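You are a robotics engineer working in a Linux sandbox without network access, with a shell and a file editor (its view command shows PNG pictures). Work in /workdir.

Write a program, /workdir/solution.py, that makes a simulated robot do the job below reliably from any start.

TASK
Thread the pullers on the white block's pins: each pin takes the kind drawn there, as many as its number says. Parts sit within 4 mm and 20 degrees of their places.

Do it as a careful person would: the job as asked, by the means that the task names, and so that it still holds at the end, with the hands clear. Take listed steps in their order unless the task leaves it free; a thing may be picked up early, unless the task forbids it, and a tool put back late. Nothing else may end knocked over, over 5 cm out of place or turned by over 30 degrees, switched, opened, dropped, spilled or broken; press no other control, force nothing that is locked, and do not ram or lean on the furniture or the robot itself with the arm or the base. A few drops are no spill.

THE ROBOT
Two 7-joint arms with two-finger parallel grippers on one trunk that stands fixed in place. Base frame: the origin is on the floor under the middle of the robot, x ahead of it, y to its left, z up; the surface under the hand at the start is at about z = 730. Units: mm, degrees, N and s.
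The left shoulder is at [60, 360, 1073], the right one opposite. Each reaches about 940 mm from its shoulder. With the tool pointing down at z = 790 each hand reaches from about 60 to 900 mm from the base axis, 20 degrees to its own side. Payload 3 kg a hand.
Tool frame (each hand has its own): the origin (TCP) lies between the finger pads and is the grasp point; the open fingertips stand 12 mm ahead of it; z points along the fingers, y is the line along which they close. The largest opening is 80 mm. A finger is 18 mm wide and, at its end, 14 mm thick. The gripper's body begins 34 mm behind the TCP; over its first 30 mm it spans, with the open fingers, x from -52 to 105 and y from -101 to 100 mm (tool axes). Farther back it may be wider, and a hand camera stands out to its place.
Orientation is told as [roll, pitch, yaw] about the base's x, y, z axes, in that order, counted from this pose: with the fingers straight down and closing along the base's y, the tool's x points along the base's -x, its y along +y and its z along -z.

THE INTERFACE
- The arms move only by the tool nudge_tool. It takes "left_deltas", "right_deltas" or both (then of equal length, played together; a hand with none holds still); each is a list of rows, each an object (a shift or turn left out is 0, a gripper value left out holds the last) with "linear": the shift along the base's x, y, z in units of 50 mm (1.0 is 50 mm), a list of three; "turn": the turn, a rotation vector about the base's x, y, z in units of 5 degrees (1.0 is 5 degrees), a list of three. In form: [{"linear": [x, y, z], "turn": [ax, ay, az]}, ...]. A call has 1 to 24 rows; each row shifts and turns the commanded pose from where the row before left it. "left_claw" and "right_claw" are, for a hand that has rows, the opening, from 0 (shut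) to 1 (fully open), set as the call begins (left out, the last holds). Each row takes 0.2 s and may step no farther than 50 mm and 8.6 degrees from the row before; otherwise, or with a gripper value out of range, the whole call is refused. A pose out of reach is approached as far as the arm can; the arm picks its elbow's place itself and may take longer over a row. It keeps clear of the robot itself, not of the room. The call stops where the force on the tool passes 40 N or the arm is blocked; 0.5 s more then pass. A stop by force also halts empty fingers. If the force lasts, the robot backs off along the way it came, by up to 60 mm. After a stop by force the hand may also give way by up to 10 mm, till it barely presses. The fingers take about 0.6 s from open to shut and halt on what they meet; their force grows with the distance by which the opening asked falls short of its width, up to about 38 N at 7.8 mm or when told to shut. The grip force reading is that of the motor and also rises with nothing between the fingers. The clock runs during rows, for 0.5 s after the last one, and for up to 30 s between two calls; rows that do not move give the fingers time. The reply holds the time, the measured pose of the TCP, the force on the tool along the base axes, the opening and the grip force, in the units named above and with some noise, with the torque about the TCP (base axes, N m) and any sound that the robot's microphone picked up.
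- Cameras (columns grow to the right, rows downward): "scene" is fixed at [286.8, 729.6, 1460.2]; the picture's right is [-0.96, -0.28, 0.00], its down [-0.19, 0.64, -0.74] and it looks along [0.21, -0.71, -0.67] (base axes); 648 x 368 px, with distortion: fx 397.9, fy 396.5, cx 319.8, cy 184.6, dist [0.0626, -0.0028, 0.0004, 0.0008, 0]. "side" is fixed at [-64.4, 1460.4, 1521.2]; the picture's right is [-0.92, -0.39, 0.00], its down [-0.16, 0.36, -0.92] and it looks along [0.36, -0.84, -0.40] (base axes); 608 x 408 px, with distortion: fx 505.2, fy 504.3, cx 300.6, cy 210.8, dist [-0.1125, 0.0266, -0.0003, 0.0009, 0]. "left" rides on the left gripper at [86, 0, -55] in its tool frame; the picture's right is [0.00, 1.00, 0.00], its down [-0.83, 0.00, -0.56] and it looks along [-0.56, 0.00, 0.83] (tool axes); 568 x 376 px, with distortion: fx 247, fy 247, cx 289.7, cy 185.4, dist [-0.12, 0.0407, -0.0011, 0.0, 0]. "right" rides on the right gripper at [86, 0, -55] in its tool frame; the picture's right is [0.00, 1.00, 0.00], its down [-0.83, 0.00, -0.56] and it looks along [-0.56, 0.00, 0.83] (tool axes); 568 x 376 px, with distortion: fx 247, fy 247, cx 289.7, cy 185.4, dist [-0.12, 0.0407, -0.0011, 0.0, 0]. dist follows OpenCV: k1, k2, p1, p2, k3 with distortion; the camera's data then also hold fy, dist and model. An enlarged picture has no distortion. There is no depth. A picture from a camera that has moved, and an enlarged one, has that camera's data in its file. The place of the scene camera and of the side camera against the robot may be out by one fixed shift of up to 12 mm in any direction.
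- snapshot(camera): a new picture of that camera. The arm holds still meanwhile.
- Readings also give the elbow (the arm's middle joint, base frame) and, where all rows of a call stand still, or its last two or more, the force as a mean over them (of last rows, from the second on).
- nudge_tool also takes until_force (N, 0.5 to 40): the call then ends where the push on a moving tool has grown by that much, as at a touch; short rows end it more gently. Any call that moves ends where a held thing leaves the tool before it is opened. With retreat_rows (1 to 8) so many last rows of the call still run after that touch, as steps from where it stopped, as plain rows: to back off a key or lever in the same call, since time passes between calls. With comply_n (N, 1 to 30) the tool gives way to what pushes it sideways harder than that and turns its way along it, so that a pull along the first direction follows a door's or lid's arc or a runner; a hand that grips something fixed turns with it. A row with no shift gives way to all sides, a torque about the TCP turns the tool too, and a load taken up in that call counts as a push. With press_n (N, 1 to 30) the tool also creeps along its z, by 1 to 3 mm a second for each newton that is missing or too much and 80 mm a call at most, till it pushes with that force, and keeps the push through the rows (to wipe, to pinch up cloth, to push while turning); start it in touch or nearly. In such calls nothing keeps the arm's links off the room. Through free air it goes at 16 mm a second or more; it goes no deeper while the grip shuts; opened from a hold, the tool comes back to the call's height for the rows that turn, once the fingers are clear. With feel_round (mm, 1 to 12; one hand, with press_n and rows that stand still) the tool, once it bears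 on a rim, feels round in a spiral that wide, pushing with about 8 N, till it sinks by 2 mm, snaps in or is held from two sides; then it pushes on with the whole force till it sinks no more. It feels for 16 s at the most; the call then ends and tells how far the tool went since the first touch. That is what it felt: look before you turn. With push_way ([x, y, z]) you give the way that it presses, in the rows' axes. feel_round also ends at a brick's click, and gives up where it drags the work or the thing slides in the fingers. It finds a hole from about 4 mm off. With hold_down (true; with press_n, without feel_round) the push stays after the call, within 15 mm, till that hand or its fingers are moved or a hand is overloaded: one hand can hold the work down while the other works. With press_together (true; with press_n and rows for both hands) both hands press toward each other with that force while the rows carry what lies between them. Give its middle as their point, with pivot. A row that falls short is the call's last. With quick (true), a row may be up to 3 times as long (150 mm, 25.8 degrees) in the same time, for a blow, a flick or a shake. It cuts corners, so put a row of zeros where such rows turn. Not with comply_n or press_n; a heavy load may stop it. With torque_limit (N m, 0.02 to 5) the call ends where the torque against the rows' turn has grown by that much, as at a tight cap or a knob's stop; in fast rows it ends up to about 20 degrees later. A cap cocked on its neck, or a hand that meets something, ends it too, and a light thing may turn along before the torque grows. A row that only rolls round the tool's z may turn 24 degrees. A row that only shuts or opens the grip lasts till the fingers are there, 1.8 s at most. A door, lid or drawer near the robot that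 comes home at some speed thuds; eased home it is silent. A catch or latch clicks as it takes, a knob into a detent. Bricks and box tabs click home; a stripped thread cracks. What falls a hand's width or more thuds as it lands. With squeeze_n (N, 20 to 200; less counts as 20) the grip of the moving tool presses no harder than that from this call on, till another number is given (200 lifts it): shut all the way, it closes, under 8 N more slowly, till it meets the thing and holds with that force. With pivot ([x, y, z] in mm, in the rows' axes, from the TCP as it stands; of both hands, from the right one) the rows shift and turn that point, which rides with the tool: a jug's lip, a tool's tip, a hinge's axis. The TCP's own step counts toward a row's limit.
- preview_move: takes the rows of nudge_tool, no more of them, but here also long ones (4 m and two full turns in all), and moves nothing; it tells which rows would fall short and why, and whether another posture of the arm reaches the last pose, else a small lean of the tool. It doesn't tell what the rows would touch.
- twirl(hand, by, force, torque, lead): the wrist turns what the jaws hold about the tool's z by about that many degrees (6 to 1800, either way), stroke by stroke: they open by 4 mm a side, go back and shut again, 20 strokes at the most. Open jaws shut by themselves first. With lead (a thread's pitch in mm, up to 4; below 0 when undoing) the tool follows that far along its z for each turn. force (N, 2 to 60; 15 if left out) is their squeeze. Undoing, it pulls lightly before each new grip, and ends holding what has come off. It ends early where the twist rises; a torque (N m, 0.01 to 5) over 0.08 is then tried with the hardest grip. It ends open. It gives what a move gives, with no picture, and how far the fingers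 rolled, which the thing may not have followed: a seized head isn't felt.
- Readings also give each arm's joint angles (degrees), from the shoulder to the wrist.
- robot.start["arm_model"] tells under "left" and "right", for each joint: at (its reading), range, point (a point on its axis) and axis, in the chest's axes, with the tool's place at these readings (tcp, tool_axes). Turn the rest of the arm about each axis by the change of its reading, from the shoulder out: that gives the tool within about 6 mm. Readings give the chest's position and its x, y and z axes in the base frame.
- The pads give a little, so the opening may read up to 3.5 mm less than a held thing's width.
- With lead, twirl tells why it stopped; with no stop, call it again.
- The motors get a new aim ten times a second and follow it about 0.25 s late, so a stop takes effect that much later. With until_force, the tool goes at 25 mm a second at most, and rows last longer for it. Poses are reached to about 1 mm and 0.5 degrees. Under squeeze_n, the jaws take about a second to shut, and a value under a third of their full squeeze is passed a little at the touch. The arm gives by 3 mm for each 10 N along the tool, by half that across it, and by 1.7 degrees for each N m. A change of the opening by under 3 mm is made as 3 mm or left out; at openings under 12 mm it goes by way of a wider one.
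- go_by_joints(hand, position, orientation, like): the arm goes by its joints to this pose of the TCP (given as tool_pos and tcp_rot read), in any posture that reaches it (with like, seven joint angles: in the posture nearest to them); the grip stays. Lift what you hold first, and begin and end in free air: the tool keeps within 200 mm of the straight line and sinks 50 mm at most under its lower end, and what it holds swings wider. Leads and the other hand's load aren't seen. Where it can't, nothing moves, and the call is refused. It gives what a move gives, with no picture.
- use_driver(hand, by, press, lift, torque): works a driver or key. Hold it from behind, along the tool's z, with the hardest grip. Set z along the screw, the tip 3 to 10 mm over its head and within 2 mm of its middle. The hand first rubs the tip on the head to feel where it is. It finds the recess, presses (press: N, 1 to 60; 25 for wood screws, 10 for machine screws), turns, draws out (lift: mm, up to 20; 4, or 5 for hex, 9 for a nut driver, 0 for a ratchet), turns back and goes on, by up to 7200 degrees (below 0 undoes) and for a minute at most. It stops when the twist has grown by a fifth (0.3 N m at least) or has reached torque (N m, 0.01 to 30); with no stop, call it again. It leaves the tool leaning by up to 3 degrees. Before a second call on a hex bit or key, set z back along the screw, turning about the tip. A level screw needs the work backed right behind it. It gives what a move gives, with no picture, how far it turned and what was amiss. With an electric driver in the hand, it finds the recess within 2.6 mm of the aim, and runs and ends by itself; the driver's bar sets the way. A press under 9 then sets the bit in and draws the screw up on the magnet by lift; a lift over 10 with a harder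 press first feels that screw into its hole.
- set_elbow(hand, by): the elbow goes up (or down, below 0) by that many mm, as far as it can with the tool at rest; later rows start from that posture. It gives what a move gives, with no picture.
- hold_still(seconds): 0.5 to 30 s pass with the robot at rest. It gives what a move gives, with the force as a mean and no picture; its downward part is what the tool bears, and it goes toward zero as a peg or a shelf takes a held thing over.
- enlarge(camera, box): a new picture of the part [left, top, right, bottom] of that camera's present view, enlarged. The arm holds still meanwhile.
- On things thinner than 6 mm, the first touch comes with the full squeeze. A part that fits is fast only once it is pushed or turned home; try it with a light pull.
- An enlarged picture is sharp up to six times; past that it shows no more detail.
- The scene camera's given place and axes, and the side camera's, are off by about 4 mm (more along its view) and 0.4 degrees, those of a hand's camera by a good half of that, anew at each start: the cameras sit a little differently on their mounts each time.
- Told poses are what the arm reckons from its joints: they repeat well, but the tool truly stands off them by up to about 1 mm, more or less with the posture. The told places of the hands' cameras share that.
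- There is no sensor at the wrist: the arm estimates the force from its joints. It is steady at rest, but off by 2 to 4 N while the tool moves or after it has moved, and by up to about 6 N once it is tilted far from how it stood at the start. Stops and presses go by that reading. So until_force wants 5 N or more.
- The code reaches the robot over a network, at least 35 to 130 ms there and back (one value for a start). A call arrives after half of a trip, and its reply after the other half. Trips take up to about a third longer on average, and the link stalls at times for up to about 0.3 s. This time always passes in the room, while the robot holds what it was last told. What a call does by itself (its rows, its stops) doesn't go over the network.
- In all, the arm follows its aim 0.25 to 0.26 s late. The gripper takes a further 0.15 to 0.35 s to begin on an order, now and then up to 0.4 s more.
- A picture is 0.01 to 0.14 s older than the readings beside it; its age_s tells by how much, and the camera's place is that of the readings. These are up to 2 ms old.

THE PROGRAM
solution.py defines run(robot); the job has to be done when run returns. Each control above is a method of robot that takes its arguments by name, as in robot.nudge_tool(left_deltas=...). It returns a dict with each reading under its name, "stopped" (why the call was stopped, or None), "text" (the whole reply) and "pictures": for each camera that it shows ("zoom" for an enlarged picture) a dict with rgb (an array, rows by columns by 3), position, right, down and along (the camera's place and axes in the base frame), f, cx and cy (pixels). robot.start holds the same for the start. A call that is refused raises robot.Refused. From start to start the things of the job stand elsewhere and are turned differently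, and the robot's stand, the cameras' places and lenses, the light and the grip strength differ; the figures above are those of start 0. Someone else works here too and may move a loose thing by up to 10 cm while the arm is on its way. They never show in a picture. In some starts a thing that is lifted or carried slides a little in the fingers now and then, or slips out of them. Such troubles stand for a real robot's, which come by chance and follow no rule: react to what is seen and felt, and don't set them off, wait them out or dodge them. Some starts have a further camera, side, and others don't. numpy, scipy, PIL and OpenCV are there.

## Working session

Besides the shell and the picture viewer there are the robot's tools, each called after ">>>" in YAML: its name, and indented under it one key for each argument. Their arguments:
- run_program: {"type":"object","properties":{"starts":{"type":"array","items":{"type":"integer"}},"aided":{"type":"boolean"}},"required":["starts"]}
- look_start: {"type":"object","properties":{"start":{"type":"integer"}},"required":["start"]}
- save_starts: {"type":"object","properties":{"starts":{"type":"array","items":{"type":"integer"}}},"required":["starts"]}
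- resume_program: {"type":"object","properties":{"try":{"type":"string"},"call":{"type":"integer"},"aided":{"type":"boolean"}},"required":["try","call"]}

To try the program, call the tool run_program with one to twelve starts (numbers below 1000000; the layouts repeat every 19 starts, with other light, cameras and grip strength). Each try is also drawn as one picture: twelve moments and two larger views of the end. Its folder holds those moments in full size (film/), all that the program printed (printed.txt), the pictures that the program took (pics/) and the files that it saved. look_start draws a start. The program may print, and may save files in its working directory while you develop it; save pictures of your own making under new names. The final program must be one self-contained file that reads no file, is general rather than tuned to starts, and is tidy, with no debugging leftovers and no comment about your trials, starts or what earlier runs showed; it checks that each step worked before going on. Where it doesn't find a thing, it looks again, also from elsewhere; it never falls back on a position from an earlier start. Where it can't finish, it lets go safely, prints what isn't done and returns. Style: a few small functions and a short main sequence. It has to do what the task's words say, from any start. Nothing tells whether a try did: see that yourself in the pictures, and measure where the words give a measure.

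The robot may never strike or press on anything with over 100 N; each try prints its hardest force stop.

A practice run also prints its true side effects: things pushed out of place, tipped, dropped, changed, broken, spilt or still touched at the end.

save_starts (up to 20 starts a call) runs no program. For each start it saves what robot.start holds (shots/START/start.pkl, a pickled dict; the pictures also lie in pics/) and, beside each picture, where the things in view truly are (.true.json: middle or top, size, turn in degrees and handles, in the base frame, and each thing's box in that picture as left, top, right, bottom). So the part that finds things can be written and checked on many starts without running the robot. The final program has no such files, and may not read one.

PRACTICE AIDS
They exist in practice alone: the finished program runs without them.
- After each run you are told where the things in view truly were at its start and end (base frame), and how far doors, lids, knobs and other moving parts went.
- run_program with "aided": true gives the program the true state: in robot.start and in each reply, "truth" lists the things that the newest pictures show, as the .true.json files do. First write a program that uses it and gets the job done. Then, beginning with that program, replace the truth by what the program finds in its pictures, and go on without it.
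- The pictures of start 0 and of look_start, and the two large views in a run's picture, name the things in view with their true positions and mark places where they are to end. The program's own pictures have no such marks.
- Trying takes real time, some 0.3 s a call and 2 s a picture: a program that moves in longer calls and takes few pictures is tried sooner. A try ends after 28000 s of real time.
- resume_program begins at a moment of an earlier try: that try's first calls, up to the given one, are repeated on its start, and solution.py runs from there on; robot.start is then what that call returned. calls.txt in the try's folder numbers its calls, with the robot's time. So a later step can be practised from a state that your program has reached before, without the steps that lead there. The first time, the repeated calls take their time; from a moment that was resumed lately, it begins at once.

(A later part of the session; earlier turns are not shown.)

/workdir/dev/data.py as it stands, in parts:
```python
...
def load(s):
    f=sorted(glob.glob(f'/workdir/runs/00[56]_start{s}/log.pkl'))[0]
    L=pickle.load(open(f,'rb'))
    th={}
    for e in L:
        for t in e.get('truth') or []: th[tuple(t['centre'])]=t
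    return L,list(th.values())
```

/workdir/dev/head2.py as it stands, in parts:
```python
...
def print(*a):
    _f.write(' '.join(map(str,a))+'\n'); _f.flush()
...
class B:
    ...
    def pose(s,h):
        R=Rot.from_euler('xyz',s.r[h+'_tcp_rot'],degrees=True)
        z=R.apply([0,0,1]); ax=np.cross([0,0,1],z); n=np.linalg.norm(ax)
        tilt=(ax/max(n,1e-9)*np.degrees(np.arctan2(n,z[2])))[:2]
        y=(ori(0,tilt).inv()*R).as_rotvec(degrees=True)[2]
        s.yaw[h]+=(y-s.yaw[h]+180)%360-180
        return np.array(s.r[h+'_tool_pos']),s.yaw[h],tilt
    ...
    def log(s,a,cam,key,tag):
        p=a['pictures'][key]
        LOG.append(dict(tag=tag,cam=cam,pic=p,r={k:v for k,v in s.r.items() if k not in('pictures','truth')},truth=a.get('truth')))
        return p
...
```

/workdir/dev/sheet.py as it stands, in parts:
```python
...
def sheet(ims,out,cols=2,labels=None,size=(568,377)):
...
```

View /workdir/v/a.png

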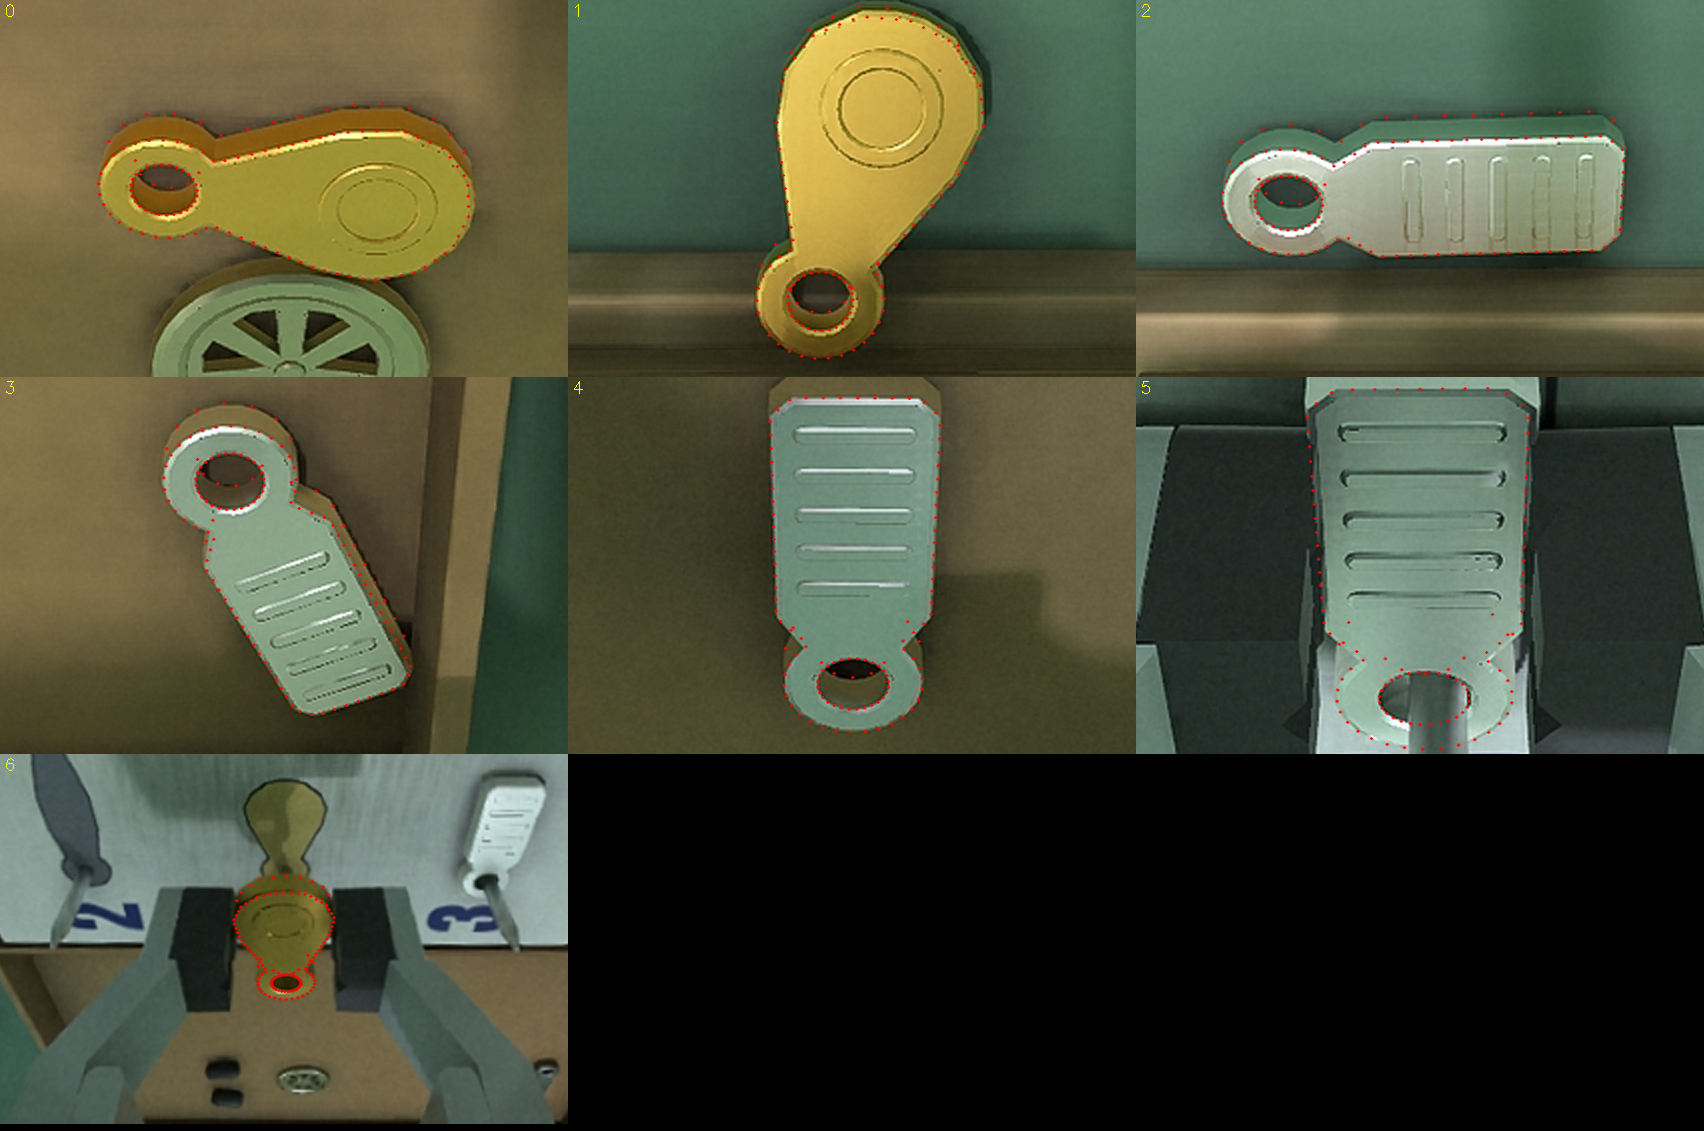

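```bash
cd /workdir; cat > dev/core.py <<'E'
import numpy as np, cv2
from scipy import ndimage
from scipy.optimize import least_squares
from scipy.spatial.transform import Rotation
RNG = np.random.default_rng(0)
THICK=5.
TABLE=730.; BLOCK_TOP=784.
def arc(radius, start=0, end=360):
    a = np.radians(np.linspace(start, end, 25))
    return radius * np.c_[np.cos(a), np.sin(a)]
def mirrored(half):
    half=np.array(half,float)
    return np.r_[half, half[::-1]*[1,-1]]
HALF={'ribbed':[(5.4,4.4),(9,7.5),(33,7.5),(35,5.5)],
 'teardrop':[(5.3,4.5),(18,10),(24,11),(28.8,9),(32,5),(33,0)],
 'long':[(5.4,4.4),(16,6.7),(27,6.8),(38,4.9),(46,2.4),(48,1)]}
SLOT=np.array([(19,1.8),(35,1.8),(36.3,0),(35,-1.8),(19,-1.8),(17.7,0),(19,1.8)])
OUTLINE={k:np.r_[arc(7,-40,-320),mirrored(h)] for k,h in HALF.items()}
def sampled(line, z, step, hidden=0):
    line=np.asarray(line,float)
    if line.shape[1]==2: line=np.c_[line,np.full(len(line),z)]
    s=np.r_[0,np.cumsum(np.linalg.norm(np.diff(line,axis=0),axis=1))]
    n=max(1,round(s[-1]/step)); t=(np.arange(n)+.5)*s[-1]/n
    at=lambda t: np.stack([np.interp(t,s,c) for c in line.T],1)
    d=at(t+.1)-at(t-.1)
    return np.c_[at(t), d/np.linalg.norm(d,axis=1)[:,None], np.full(n,hidden)].astype(np.float32)
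def puller_wire(kind):
    parts=[sampled(OUTLINE[kind],THICK-.2,1.5),sampled(arc(3.6),THICK-.2,.8),sampled(OUTLINE[kind],.3,3,1),sampled(arc(3.5),.3,2,1)]
    if kind=='long': parts.append(sampled(SLOT[::-1],THICK-.2,2.5))
    return np.concatenate(parts)
WIRES={k:puller_wire(k) for k in HALF}
def turns(poses):
    return Rotation.from_euler('ZYX',np.asarray(poses)[...,3:],degrees=True).as_matrix()
def placed(points,pose):
    return np.asarray(points)@turns(pose).T+pose[:3]
CAM_AX=np.array([[0,1,0],[-.827,0,-.562],[-.562,0,.827]])
def mount(picture, error):
    axes=np.array([picture['right'],picture['down'],picture['along']],float)
    return picture['position']+error[:3]@axes, Rotation.from_rotvec(error[3:],degrees=True).as_matrix()@axes
def pixels(picture, points, error=np.zeros(6)):
    place,axes=mount(picture,error)
    q=(points-place)@axes.T
    x,y=np.clip(q[...,:2]/np.maximum(q[...,2:],1),-3,3).T
    k1,k2,p1,p2,k3=picture.get('dist',np.zeros(5))
    r=x*x+y*y; g=1+r*(k1+r*(k2+r*k3))
    x,y=x*g+2*p1*x*y+p2*(r+2*x*x), y*g+p1*(r+2*y*y)+2*p2*x*y
    return np.stack([picture['f']*x+picture['cx'],picture.get('fy',picture['f'])*y+picture['cy']]).T
class View:
    def __init__(s,picture,centre,half,error=np.zeros(6),res=None):
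        s.picture=picture
        s.place,axes=mount(picture,error)
        s.res=res or picture['f']/np.linalg.norm(centre-s.place)*1.1
        s.corner=np.asarray(centre,float)-np.r_[np.broadcast_to(half,2),0]
        w,h=(2*np.broadcast_to(half,2)*s.res).astype(int)
        px=pixels(picture,s.world(np.dstack(np.meshgrid(np.arange(w),np.arange(h)))),error).astype(np.float32)
        s.rgb=cv2.remap(picture['rgb'],px,None,cv2.INTER_CUBIC,borderMode=cv2.BORDER_REPLICATE)
        s.valid=((px>1)&(px<np.array(picture['rgb'].shape[1::-1])-2)).all(2)
        s.fields={}
    def world(s,px,z=None):
        px=np.asarray(px,float)
        p=s.corner+np.concatenate([px/s.res,0*px[...,:1]],-1)
        return p if z is None else s.place+(p-s.place)*(z-s.place[2])/(s.corner[2]-s.place[2])
    def project(s,P):
        d=np.asarray(P)-s.place
        return (s.place[:2]+d[...,:2]*(s.corner[2]-s.place[2])/d[...,2:]-s.corner[:2])*s.res
    def field(s,blur):
        if not s.fields:
            im=cv2.GaussianBlur(np.log(s.rgb.astype(np.float32)+20),(0,0),.7)
            gx,gy=(cv2.Scharr(im,-1,*d)/32*s.valid[...,None] for d in((1,0),(0,1)))
            xx,yy,xy=(gx*gx).mean(2),(gy*gy).mean(2),(gx*gy).mean(2)
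            m=np.sqrt(xx+yy)
            s.strength=m
            top=cv2.dilate(m,np.ones((3,3)))
            s.fields[0]=(np.dstack([xx-yy,2*xy])/(top*top+(3*np.median(m[s.valid]))**2+.012**2)[...,None]).astype(np.float32)
        if blur not in s.fields:
            f=cv2.GaussianBlur(s.fields[0],(0,0),blur)*float(np.hypot(1,blur))
            s.fields[blur]=f/np.maximum(1,np.linalg.norm(f,axis=2,keepdims=True))
        return s.fields[blur]
    def match(s,wire,poses,slack=0,each=False):
        poses=np.asarray(poses,float).reshape(-1,6)
        R=turns(poses).astype(np.float32); o=(poses[:,:3]-s.place).astype(np.float32)
        q=R@wire[:,:3].T+o[:,:,None]; t=R@wire[:,3:6].T
        x,y=q[:,0]/q[:,2],q[:,1]/q[:,2]
        dx,dy=t[:,0]-x*t[:,2],t[:,1]-y*t[:,2]
        px=slack*s.res; blur=0 if px<.7 else 2**int(round(np.log2(px)))
        k=float((s.corner[2]-s.place[2])*s.res); c=((s.place-s.corner)*s.res).tolist()
        f=cv2.remap(s.field(blur),x*k+c[0],y*k+c[1],cv2.INTER_LINEAR)
        r=(f[...,0]*(dy*dy-dx*dx)-f[...,1]*2*dx*dy)/(dx*dx+dy*dy+1e-9)
        out=R@np.c_[-wire[:,4],wire[:,3],0*wire[:,3]].T
        w=np.where(wire[:,6]>0,(out*q).sum(1)<0,1)
        if each: return r,w
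        return (r*w).sum(1)/w.sum(1)
def refine(views,wire,pose,spread,rounds=14,n=160):
    mean=np.array(pose,float); free=np.array(spread)>0
    cov=np.diag(np.array(spread,float)[free]**2)
    size=np.abs(wire[:,:3]).max()/100
    lever=np.array([1,1,.3,size,size/4,size/10])[free]
    w=np.log(n//6+.5)-np.log(np.arange(1,n//6+1)); w/=w.sum()
    for _ in range(rounds):
        d=RNG.standard_normal((n,free.sum()))@np.linalg.cholesky(cov).T
        poses=np.tile(mean,(n,1)); poses[:,free]+=d
        slack=.4*np.sqrt(np.diag(cov)@lever**2/2)
        sc=sum(v.match(wire,poses,slack) for v in views)
        best=d[np.argsort(-sc)[:n//6]]
        mean[free]+=w@best
        cov=.25*cov+.75*(best.T*w)@best
    return mean,np.mean([v.match(wire,mean,.3)[0] for v in views])
def draw(v,wire,pose,im=None,col=(255,0,0),k=1):
    if im is None: im=cv2.resize(v.rgb,None,fx=k,fy=k,interpolation=cv2.INTER_CUBIC)
    r,w=v.match(wire,pose,0,True)
    for (x,y),ww in zip((v.project(placed(wire[:,:3],pose))+.5)*k-.5,w[0]):
        if ww and abs(x)<1e4 and abs(y)<1e4: cv2.circle(im,(int(x*16),int(y*16)),14,col,-1,cv2.LINE_AA,4)
    return im
def blueness(view):
    im=np.log(cv2.GaussianBlur(view.rgb,(0,0),.6).astype(np.float32)+10)
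    b=im[...,2]-im[...,:2].mean(2)
    return b*view.valid
E
cat > dev/t2.py <<'E'
import sys,pickle,time; sys.path.insert(0,'dev')
from core import *; from sheet import *; from data import *
ims=[]
for s in [0,3,5,8,9,12,14,17]:
    L,T=load(s); bx,by=L[0]['block']
    for e in [e for e in L if e['tag']=='first'][s%2:s%2+1]:
        v=View(e['pic'],np.array([640,0,784.]),(330,480),res=.7)
        ims.append(np.hstack([v.rgb,np.dstack([np.clip(blueness(v)*300+60,0,255).astype(np.uint8)]*3)]).transpose(1,0,2)[::-1,::-1].copy())
sheet(ims,'v/a.png',4,size=(450,620))
E
python3 dev/t2.py
```

```text
(no output)
```

View /workdir/v/a.png

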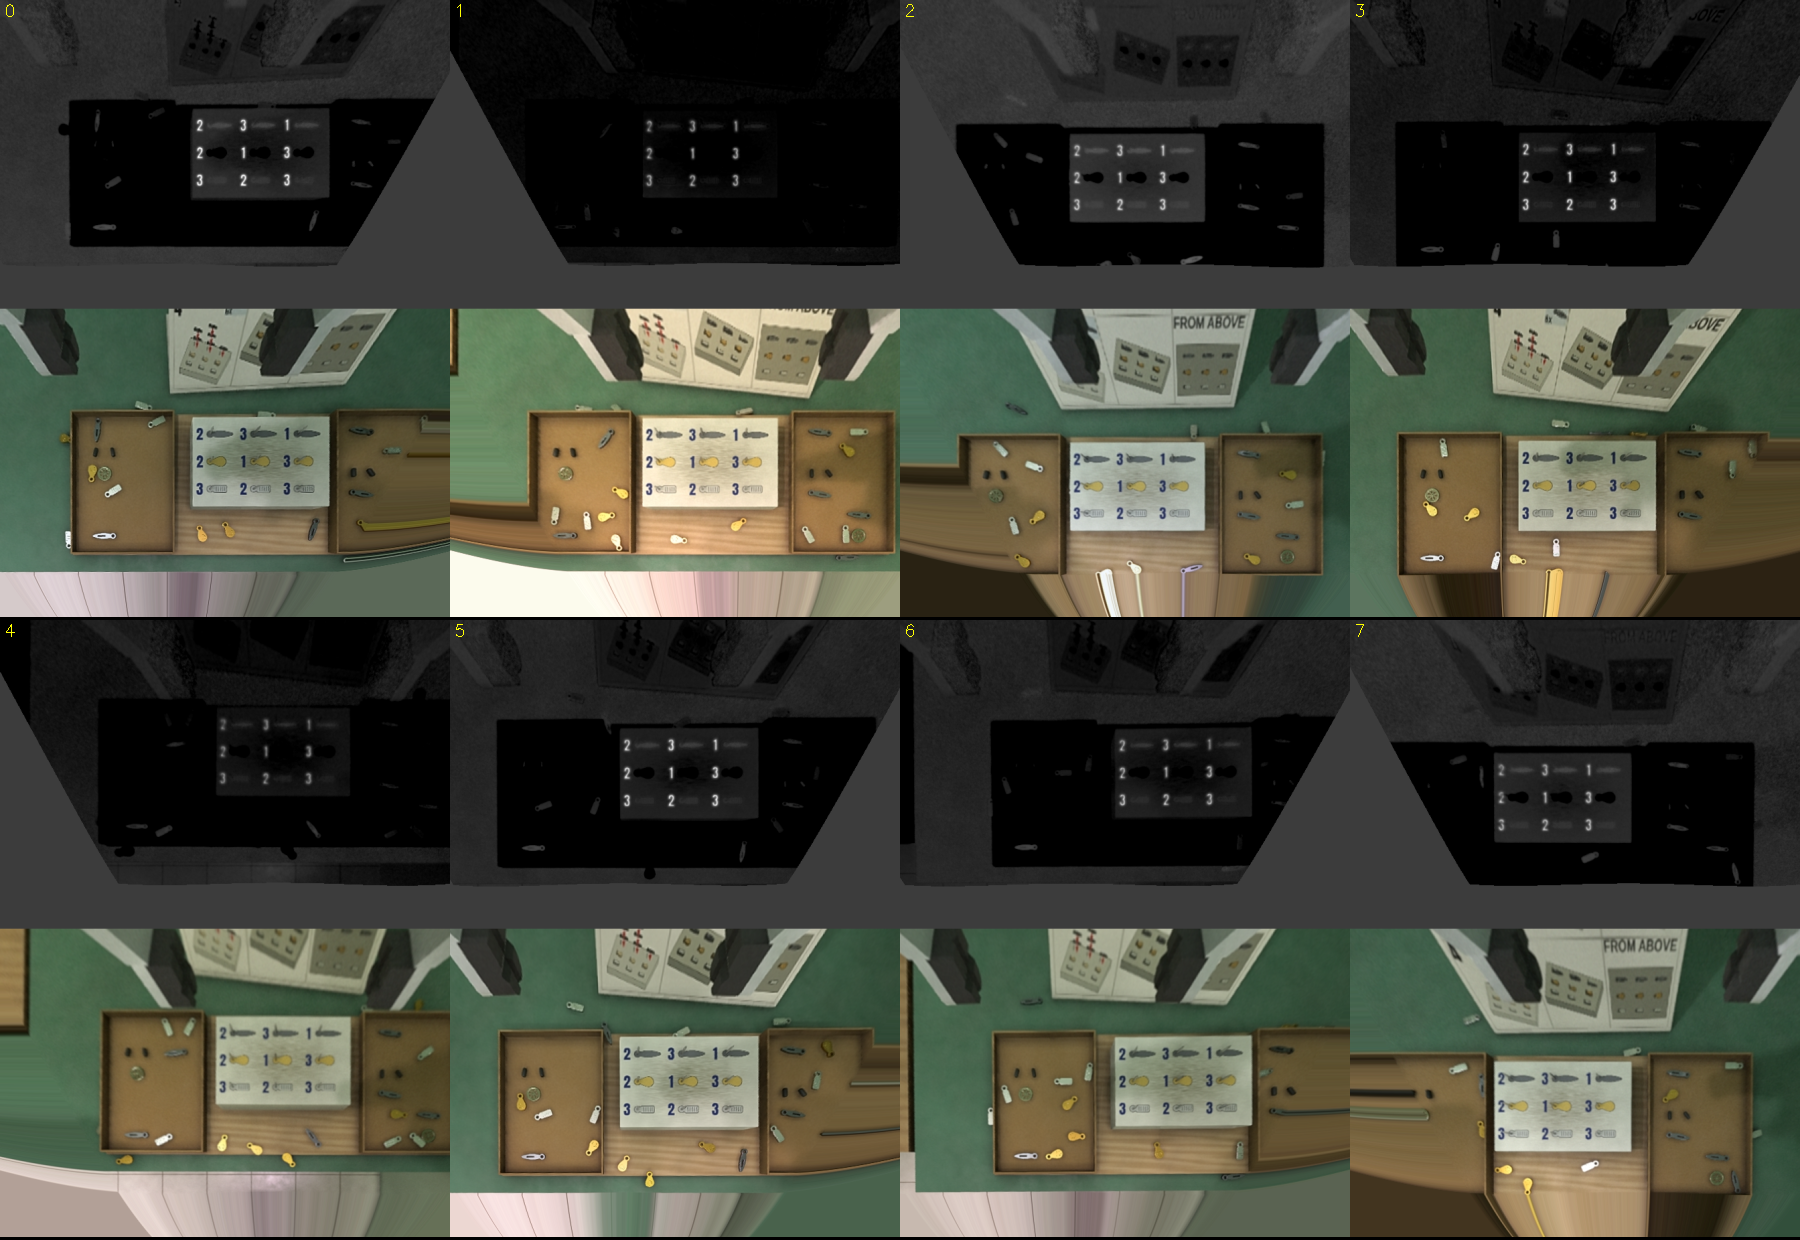

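```bash
cd /workdir; cat >> dev/core.py <<'E'
def digit_marks(view):
    im=cv2.GaussianBlur(view.rgb,(0,0),.5).astype(np.float32)+5
    k=int(16*view.res)|1
    paper=cv2.morphologyEx(im,cv2.MORPH_CLOSE,np.ones((k,k)))
    rel=im/paper
    ink=(rel[...,0]<.6)
    blue=np.log(rel[...,2]/rel[...,:2].mean(2))
    labels,n=ndimage.label(ink&(blue>.1))
    marks=[]
    for i,box in enumerate(ndimage.find_objects(labels),1):
        m=labels[box]==i
        area=m.sum()/view.res**2; size=max(m.shape)/view.res
        whole=view.valid[max(box[0].start-2,0):box[0].stop+2,max(box[1].start-2,0):box[1].stop+2]
        if 60<area<400 and 18<size<33 and blue[box][m].mean()>.25 and whole.all() and whole.shape==(m.shape[0]+4,m.shape[1]+4):
            px=np.argwhere(m)[:,::-1]+[box[1].start,box[0].start]
            marks.append((view.world(px),area,blue[box][m].mean()))
    return marks
E
cat > dev/t3.py <<'E'
import sys,pickle,time; sys.path.insert(0,'dev')
from core import *; from sheet import *; from data import *
ims=[]
for s in range(19):
    L,T=load(s); bx,by=L[0]['block']
    out=[]
    for e in L:
        if e['tag']=='first':
            v=View(e['pic'],np.array([640,0,784.]),(330,480),res=1.)
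            m=digit_marks(v); out.append((len(m),round(min([x[2] for x in m]+[9]),2)))
    for h in('left','right'):
        obs=[]
        for e in L:
            if e['tag'] in('cal','survey','wide') and e['cam']==h:
                v=View(e['pic'],np.array([bx,by,784.]),(100,150),res=2.)
                if v.valid.sum()<1000: continue
                for P,a,b in digit_marks(v):
                    c=P.mean(0); i=int(round((c[0]-bx)/58))+1; j=int(round((c[1]-by-38)/92))+1
                    obs.append((e['pic'],pixels(e['pic'],c[None])[0],i*3+j,a,c))
        ref=np.array([np.median([o[4][:2] for o in obs if o[2]==k] or [[0,0]],0) for k in range(9)])
        A=np.array([np.median([o[3] for o in obs if o[2]==k] or [0]) for k in range(9)])
        def res(x):
            P=np.c_[x[6:].reshape(9,2),np.full(9,784.)]
            r=[(pixels(p,P[k][None],x[:6])[0]-uv)*np.linalg.norm(P[k]-p['position'])/p['f'] for p,uv,k,a,c in obs]
            return np.r_[np.ravel(r),x[:3]/8,x[3:6]/.8]
        x0=np.r_[np.zeros(6),ref.ravel()]
        f=least_squares(res,x0,loss='soft_l1',f_scale=.4)
        out.append((h[0],len(obs),np.round(f.x[:6],2).tolist(),round(float(np.median(abs(res(x0)))),2),round(float(np.median(abs(f.fun))),2),round(float(np.percentile(abs(f.fun),95)),2),np.round(f.x[6:].reshape(9,2)[4]-[bx,by],1).tolist()))
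    print(s,*out)
print(A, np.round(f.x[6:].reshape(9,2)-[bx,by],1))
E
python3 dev/t3.py 2>&1 | sed 's/np.float32//g'
```

```text
0 (9, (0.45)) (9, (0.27)) ('l', 45, [0.82, -1.2, 2.28, -0.25, 0.04, -0.18], 0.83, 0.16, 0.53, [-0.2, 37.5]) ('r', 36, [0.18, -0.36, -0.8, 0.05, -0.28, 0.4], 0.44, 0.12, 0.7, [0.6, 37.7])
1 (9, (0.47)) (9, (0.45)) ('l', 46, [0.77, -1.56, -0.32, 0.37, -0.01, 0.08], 0.6, 0.11, 0.5, [0.8, 37.8]) ('r', 37, [-0.01, -1.35, 3.03, 0.18, -0.09, 0.05], 0.59, 0.2, 1.36, [-0.1, 38.7])
2 (9, (0.28)) (8, (0.26)) ('l', 46, [-0.85, -0.3, -1.57, 0.33, -0.1, -0.14], 0.3, 0.12, 0.58, [-0.0, 36.8]) ('r', 36, [-2.03, -3.23, 3.03, 0.2, -0.12, 0.25], 0.9, 0.13, 1.44, [0.6, 36.8])
3 (9, (0.3)) (9, (0.25)) ('l', 45, [-0.19, -2.98, 1.87, 0.16, 0.02, -0.27], 1.14, 0.08, 0.39, [0.1, 36.0]) ('r', 34, [-0.03, 0.33, -0.2, -0.07, 0.04, 0.22], 0.13, 0.14, 0.78, [0.3, 36.5])
4 (9, (0.3)) (7, (0.25)) ('l', 46, [2.21, -2.92, 0.97, 0.14, -0.1, -0.05], 1.05, 0.12, 0.46, [-0.3, 37.3]) ('r', 35, [0.84, 4.23, -1.97, 0.17, -0.08, -0.17], 1.5, 0.13, 0.86, [0.5, 38.8])
5 (9, (0.48)) (9, (0.3)) ('l', 45, [-0.51, -2.07, 2.08, 0.25, 0.18, -0.03], 0.89, 0.19, 0.58, [-0.6, 35.9]) ('r', 36, [1.02, 0.51, -2.42, -0.19, 0.04, 0.15], 0.4, 0.12, 1.07, [-1.1, 36.5])
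6 (9, (0.37)) (9, (0.31)) ('l', 45, [1.87, -1.43, -4.31, -0.07, -0.07, -0.15], 1.4, 0.13, 0.54, [-1.0, 37.6]) ('r', 36, [1.31, 1.95, -5.31, 0.03, -0.22, 0.13], 1.32, 0.12, 0.74, [-1.1, 37.0])
7 (11, (0.27)) (9, (0.32)) ('l', 46, [3.24, 0.18, -0.98, 0.14, -0.07, 0.01], 1.73, 0.13, 0.47, [-1.7, 36.4]) ('r', 36, [-1.45, 1.43, -1.28, -0.46, 0.1, 0.15], 0.93, 0.21, 1.35, [-2.6, 37.8])
8 (9, (0.38)) (8, (0.27)) ('l', 45, [0.32, -0.94, 5.02, -0.01, 0.06, -0.09], 0.71, 0.14, 0.69, [-0.2, 37.0]) ('r', 35, [1.12, -1.53, -1.18, -0.27, -0.15, -0.04], 0.92, 0.18, 1.29, [-0.4, 36.1])
9 (8, (0.28)) (8, (0.26)) ('l', 44, [1.43, -1.3, 0.76, 0.06, 0.08, -0.1], 0.51, 0.13, 0.61, [-0.0, 36.7]) ('r', 33, [-0.32, 1.9, -1.96, 0.2, 0.06, 0.18], 1.5, 0.13, 1.36, [1.1, 36.6])
10 (8, (0.25)) (9, (0.35)) ('l', 43, [-0.56, 0.29, 4.12, 0.1, -0.35, 0.14], 0.62, 0.15, 0.49, [-0.1, 37.7]) ('r', 37, [2.81, 2.31, 2.51, 0.06, 0.08, -0.14], 1.18, 0.16, 0.91, [-0.5, 37.3])
11 (10, (0.28)) (10, (0.28)) ('l', 44, [-1.02, -1.06, 0.13, 0.1, -0.05, 0.07], 0.46, 0.13, 0.54, [-1.0, 37.6]) ('r', 36, [0.6, 0.27, -1.45, 0.12, -0.14, 0.18], 0.7, 0.14, 0.86, [-1.6, 39.3])
12 (9, (0.38)) (9, (0.27)) ('l', 45, [-0.31, 0.71, 6.72, -0.13, 0.14, -0.46], 1.32, 0.17, 0.8, [-0.1, 35.7]) ('r', 36, [2.02, -0.17, -1.09, -0.19, -0.0, 0.55], 0.7, 0.18, 1.14, [0.7, 38.3])
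13 (9, (0.31)) (9, (0.41)) ('l', 41, [0.51, 2.06, 6.18, 0.22, -0.39, 0.08], 1.56, 0.15, 0.49, [-1.1, 37.1]) ('r', 37, [-0.12, -1.98, -0.89, 0.01, 0.08, 0.09], 0.82, 0.15, 0.85, [-1.3, 37.7])
14 (9, (0.26)) (9, (0.27)) ('l', 45, [-0.18, -0.08, 0.22, 0.02, -0.11, -0.44], 0.28, 0.1, 0.47, [0.4, 38.1]) ('r', 37, [-1.29, -0.49, 3.41, 0.08, 0.09, 0.18], 0.44, 0.14, 1.86, [-1.0, 38.4])
15 (7, (0.26)) (8, (0.26)) ('l', 46, [1.1, 0.86, -3.71, 0.13, -0.09, -0.08], 0.93, 0.13, 0.49, [-0.5, 37.9]) ('r', 35, [-0.46, 0.0, -1.49, 0.02, -0.11, 0.26], 0.35, 0.16, 0.79, [-0.6, 38.2])
16 (9, (0.36)) (9, (0.29)) ('l', 46, [-0.55, 1.0, -1.61, 0.03, 0.05, 0.04], 0.45, 0.08, 0.33, [-0.0, 36.0]) ('r', 36, [0.19, 0.45, -1.58, -0.01, -0.19, -0.13], 0.47, 0.14, 0.71, [0.1, 36.3])
17 (9, (0.32)) (8, (0.26)) ('l', 45, [0.58, 0.86, -0.48, 0.04, 0.02, 0.11], 0.49, 0.14, 0.45, [-0.1, 37.0]) ('r', 36, [0.13, 1.66, 3.38, -0.22, -0.08, 0.1], 0.85, 0.14, 1.22, [-0.4, 36.5])
18 (9, (0.27)) (9, (0.3)) ('l', 46, [0.48, 1.41, -3.3, 0.15, -0.25, 0.08], 1.09, 0.13, 0.39, [0.3, 36.7]) ('r', 37, [0.68, 1.94, -0.81, 0.09, -0.15, 0.25], 1.46, 0.19, 0.93, [0.3, 37.0])
[216.5   213.875 203.    219.25  137.125 195.    145.5   198.25  183.5  ] [[-58.6 -55. ]
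 [-58.9  37.5]
 [-58.8 130.2]
 [ -0.5 -54.8]
 [  0.3  37. ]
 [ -0.5 130.5]
 [ 58.7 -55.2]
 [ 57.6  37.2]
 [ 58.1 130.5]]
```

```bash
cd /workdir; sed -i 's/ink&(blue>.1)/ink\&(blue>.05)/; s/mean()>.25 and/mean()>.16 and/' dev/core.py; cat > dev/cal.py <<'E'
import sys,pickle,time; sys.path.insert(0,'dev')
from core import *; from sheet import *; from data import *
C={}
for s in range(19):
    L,T=load(s); bx,by=L[0]['block']; C[s]={}
    for h in('left','right'):
        obs=[]
        for e in L:
            if e['tag'] in('cal','survey','wide') and e['cam']==h:
                v=View(e['pic'],np.array([bx,by,784.]),(100,150),res=2.)
                if v.valid.sum()<1000: continue
                for P,a,b in digit_marks(v):
                    c=P.mean(0); i=int(round((c[0]-bx)/58))+1; j=int(round((c[1]-by-38)/92))+1
                    if 0<=i<3 and 0<=j<3: obs.append((e['pic'],pixels(e['pic'],c[None])[0],i*3+j,a,c))
        ref=np.array([np.median([o[4][:2] for o in obs if o[2]==k] or [[0,0]],0) for k in range(9)])
        def res(x):
            P=np.c_[x[6:].reshape(9,2),np.full(9,784.)]
            r=[(pixels(p,P[k][None],x[:6])[0]-uv)*np.linalg.norm(P[k]-p['position'])/p['f'] for p,uv,k,a,c in obs]
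            return np.r_[np.ravel(r),x[:3]/8,x[3:6]/.8]
        f=least_squares(res,np.r_[np.zeros(6),ref.ravel()],loss='cauchy',f_scale=.4)
        C[s][h]=f.x[:6]
        vs=[View(e['pic'],np.array([bx,by,784.]),(110,160),f.x[:6],res=2.) for e in L if e['tag'] in('cal','survey','wide') and e['cam']==h]
        vs=[v for v in vs if v.valid.sum()>1000]
        w=sampled([(94,144),(94,-144),(-94,-144),(-94,144),(94,144)],0,6)
        p,sc=refine(vs,w,[bx,by,784,0,0,0],[2,2,0,.5,0,0])
        C[s][h+'b']=p
        print(s,h,np.round(p-[bx,by,0,0,0,0],2),round(sc,2),np.round(f.x[6:].reshape(9,2).mean(0)-p[:2],2))
pickle.dump(C,open('dev/cal.pkl','wb'))
E
python3 dev/cal.py | head -12
cat > dev/t4.py <<'E'
import sys,pickle,time; sys.path.insert(0,'dev')
from core import *; from sheet import *; from data import *
C=pickle.load(open('dev/cal.pkl','rb'))
# cross sections: (axis, range along, u range)
secs={'Lin':(1,(-170,-110),(130,210)),'Lout':(1,(-150,80),(380,460)),'Rin':(1,(-170,-110),(-210,-130)),'Rout':(1,(-150,80),(-460,-380)),'near':(0,(230,390),(-250,-170)),'far':(0,(230,390),(80,160)),'bnear':(0,(-120,120),(-270,-190)),'bfar':(0,(-120,120),(80,160))}
acc={k:0 for k in secs}
Z=np.arange(725,790,.5)
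for s in range(0,19,2):
    L,T=load(s)
    for e in L:
        if e['tag'] not in('survey','wide','first','cal'): continue
        b=C[s][e['cam']+'b']
        for k,(ax,al,ur) in secs.items():
            c=np.r_[b[:2],750.]; c[ax]+=np.mean(ur); c[1-ax]+=np.mean(al)
            v=View(e['pic'],c,(150,150),C[s][e['cam']],res=2)
            if v.valid.sum()<1000: continue
            line=np.zeros((2,2)); line[:,1-ax]=al
            w=sampled(line,0,8); U=np.arange(*ur,.25)
            P=np.zeros((len(Z),len(U),6)); P[...,:2]=b[:2]; P[...,ax]+=U; P[...,2]=Z[:,None]
            P=P.reshape(-1,6)
            r=np.concatenate([v.match(w,P[i:i+20000]) for i in range(0,len(P),20000)]).reshape(len(Z),len(U))
            acc[k]=acc[k]+np.maximum(r,0)
ims=[]
for k,(ax,al,ur) in secs.items():
    a=acc[k]; im=cv2.resize((255*(a/a.max())**2).astype(np.uint8)[::-1],(640,520),interpolation=cv2.INTER_CUBIC); im=np.dstack([im]*3)
    mx=np.argwhere((a==ndimage.maximum_filter(a,(13,9)))&(a>.45*a.max()))
    print(k,[(float(ur[0]+j*.25),float(Z[i]),round(float(a[i,j]/a.max()),2)) for i,j in mx])
    ims.append(im)
sheet(ims,'v/a.png',4,list(secs),size=(420,342))
E
python3 dev/t4.py
```

```text
0 left [ -1.     1.49 784.     0.     0.     0.  ] 0.35 [ 0.57 36.51]
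0 right [ 5.00e-01 -5.00e-01  7.84e+02 -0.00e+00  0.00e+00  0.00e+00] 0.29 [-0.18 38.62]
1 left [4.70e-01 1.54e+00 7.84e+02 2.40e-01 0.00e+00 0.00e+00] 0.33 [2.000e-02 3.664e+01]
1 right [-5.60e-01  8.80e-01  7.84e+02  3.00e-01  0.00e+00  0.00e+00] 0.28 [1.000e-02 3.842e+01]
2 left [-5.00e-01 -9.90e-01  7.84e+02  0.00e+00  0.00e+00  0.00e+00] 0.35 [ 0.21 38.23]
2 right [-2.70e-01 -1.09e+00  7.84e+02  1.20e-01  0.00e+00  0.00e+00] 0.36 [ 0.77 38.34]
3 left [ -0.   -1.5 784.   -0.    0.    0. ] 0.33 [-0.09 37.87]
3 right [-5.00e-02 -1.70e+00  7.84e+02  2.70e-01  0.00e+00  0.00e+00] 0.31 [ 0.14 38.53]
4 left [-1.03e+00  1.24e+00  7.84e+02 -1.50e-01  0.00e+00  0.00e+00] 0.38 [ 0.41 36.5 ]
4 right [-1.00e-02  1.00e+00  7.84e+02  0.00e+00  0.00e+00  0.00e+00] 0.4 [-0.37 38.  ]
5 left [ -1.   -1.5 784.    0.    0.    0. ] 0.3 [ 0.1  37.83]
5 right [-1.81e+00 -1.53e+00  7.84e+02  3.60e-01  0.00e+00  0.00e+00] 0.37 [ 0.19 38.44]
Lin [(189.75, 734.0, 0.62), (184.5, 739.0, 0.89), (182.0, 741.0, 0.86), (183.5, 749.5, 0.48), (171.25, 751.5, 0.59), (194.0, 752.0, 0.53), (190.25, 755.0, 0.57), (185.5, 759.0, 0.85), (182.0, 761.5, 1.0), (169.25, 773.0, 0.5)]
Lout [(407.75, 725.0, 0.46), (441.25, 725.5, 0.56), (418.75, 727.5, 0.81), (425.25, 727.5, 0.89), (421.75, 731.5, 0.67), (414.0, 734.0, 0.86), (418.25, 736.0, 0.86), (424.5, 736.5, 0.73), (407.25, 743.0, 0.89), (413.25, 743.5, 1.0), (423.75, 746.5, 0.93), (409.5, 748.0, 0.96), (421.0, 750.0, 0.71), (407.0, 751.5, 0.92), (400.25, 753.0, 0.56), (423.25, 753.0, 0.81), (417.25, 754.5, 0.83), (421.0, 755.5, 0.64), (417.0, 760.5, 0.75), (412.5, 761.0, 0.98), (408.25, 766.0, 0.96), (412.25, 767.0, 0.78), (406.5, 768.0, 0.95), (396.75, 780.0, 0.5)]
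Rin [(-190.0, 732.5, 0.74), (-184.75, 737.5, 0.83), (-181.75, 740.5, 0.89), (-188.5, 743.0, 0.51), (-196.0, 750.0, 0.68), (-173.5, 750.0, 0.45), (-191.75, 753.5, 0.56), (-186.0, 758.0, 0.88), (-181.75, 761.5, 1.0), (-178.5, 764.5, 0.83)]
Rout [(-441.75, 725.0, 0.73), (-413.75, 725.0, 0.52), (-445.75, 725.5, 0.47), (-418.5, 726.0, 0.62), (-425.0, 728.0, 0.69), (-428.5, 729.0, 0.48), (-441.25, 731.0, 0.7), (-420.5, 733.5, 0.53), (-413.5, 734.5, 0.54), (-424.5, 736.5, 0.59), (-418.0, 736.5, 0.76), (-427.5, 742.5, 0.76), (-413.25, 743.0, 0.7), (-423.75, 747.0, 0.87), (-427.25, 748.5, 0.81), (-419.5, 752.5, 0.72), (-423.25, 753.5, 0.89), (-417.25, 755.5, 0.94), (-417.0, 760.5, 1.0), (-412.5, 761.0, 0.88), (-408.5, 766.0, 0.69), (-412.25, 767.0, 0.9), (-408.5, 771.5, 0.66), (-401.0, 776.0, 0.5), (-399.75, 777.5, 0.5)]
near [(-239.25, 727.5, 0.46), (-237.0, 729.0, 0.47), (-244.5, 730.0, 0.9), (-235.75, 730.0, 0.47), (-239.0, 734.0, 0.6), (-202.75, 736.0, 0.93), (-224.5, 738.0, 0.53), (-199.0, 739.5, 0.86), (-221.25, 740.5, 0.53), (-220.0, 741.5, 0.53), (-218.0, 743.0, 0.54), (-194.5, 743.0, 1.0), (-192.5, 745.0, 0.98), (-214.0, 746.0, 0.53), (-209.75, 749.0, 0.53), (-201.0, 755.0, 0.86), (-197.75, 757.5, 0.77), (-200.5, 760.5, 0.61), (-193.25, 761.0, 0.96), (-190.75, 763.0, 0.92), (-199.5, 771.0, 0.56), (-192.0, 778.0, 0.59), (-189.25, 780.0, 0.59)]
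far [(133.75, 726.5, 0.77), (123.0, 729.5, 0.69), (132.0, 729.5, 0.76), (119.0, 731.5, 0.61), (134.25, 732.5, 0.77), (132.25, 734.0, 0.76), (130.5, 736.0, 0.69), (119.75, 737.0, 0.61), (128.25, 738.5, 0.75), (147.5, 738.5, 0.46), (124.5, 742.0, 1.0), (135.25, 742.0, 0.79), (133.5, 745.0, 0.75), (121.0, 746.0, 0.94), (135.5, 749.5, 0.99), (134.0, 751.0, 0.96), (130.0, 754.5, 0.82), (126.5, 758.0, 0.99), (123.0, 761.0, 0.99)]
bnear [(-244.75, 729.5, 0.92), (-202.25, 739.0, 1.0)]
bfar [(133.5, 727.5, 0.46), (131.5, 730.5, 0.55), (134.5, 736.0, 0.5), (132.5, 738.5, 0.59), (133.25, 747.0, 0.49), (108.75, 763.0, 0.53), (110.0, 769.5, 0.67), (102.0, 777.0, 0.64), (99.25, 779.5, 0.51), (94.5, 783.5, 1.0), (96.0, 789.0, 0.51)]
```

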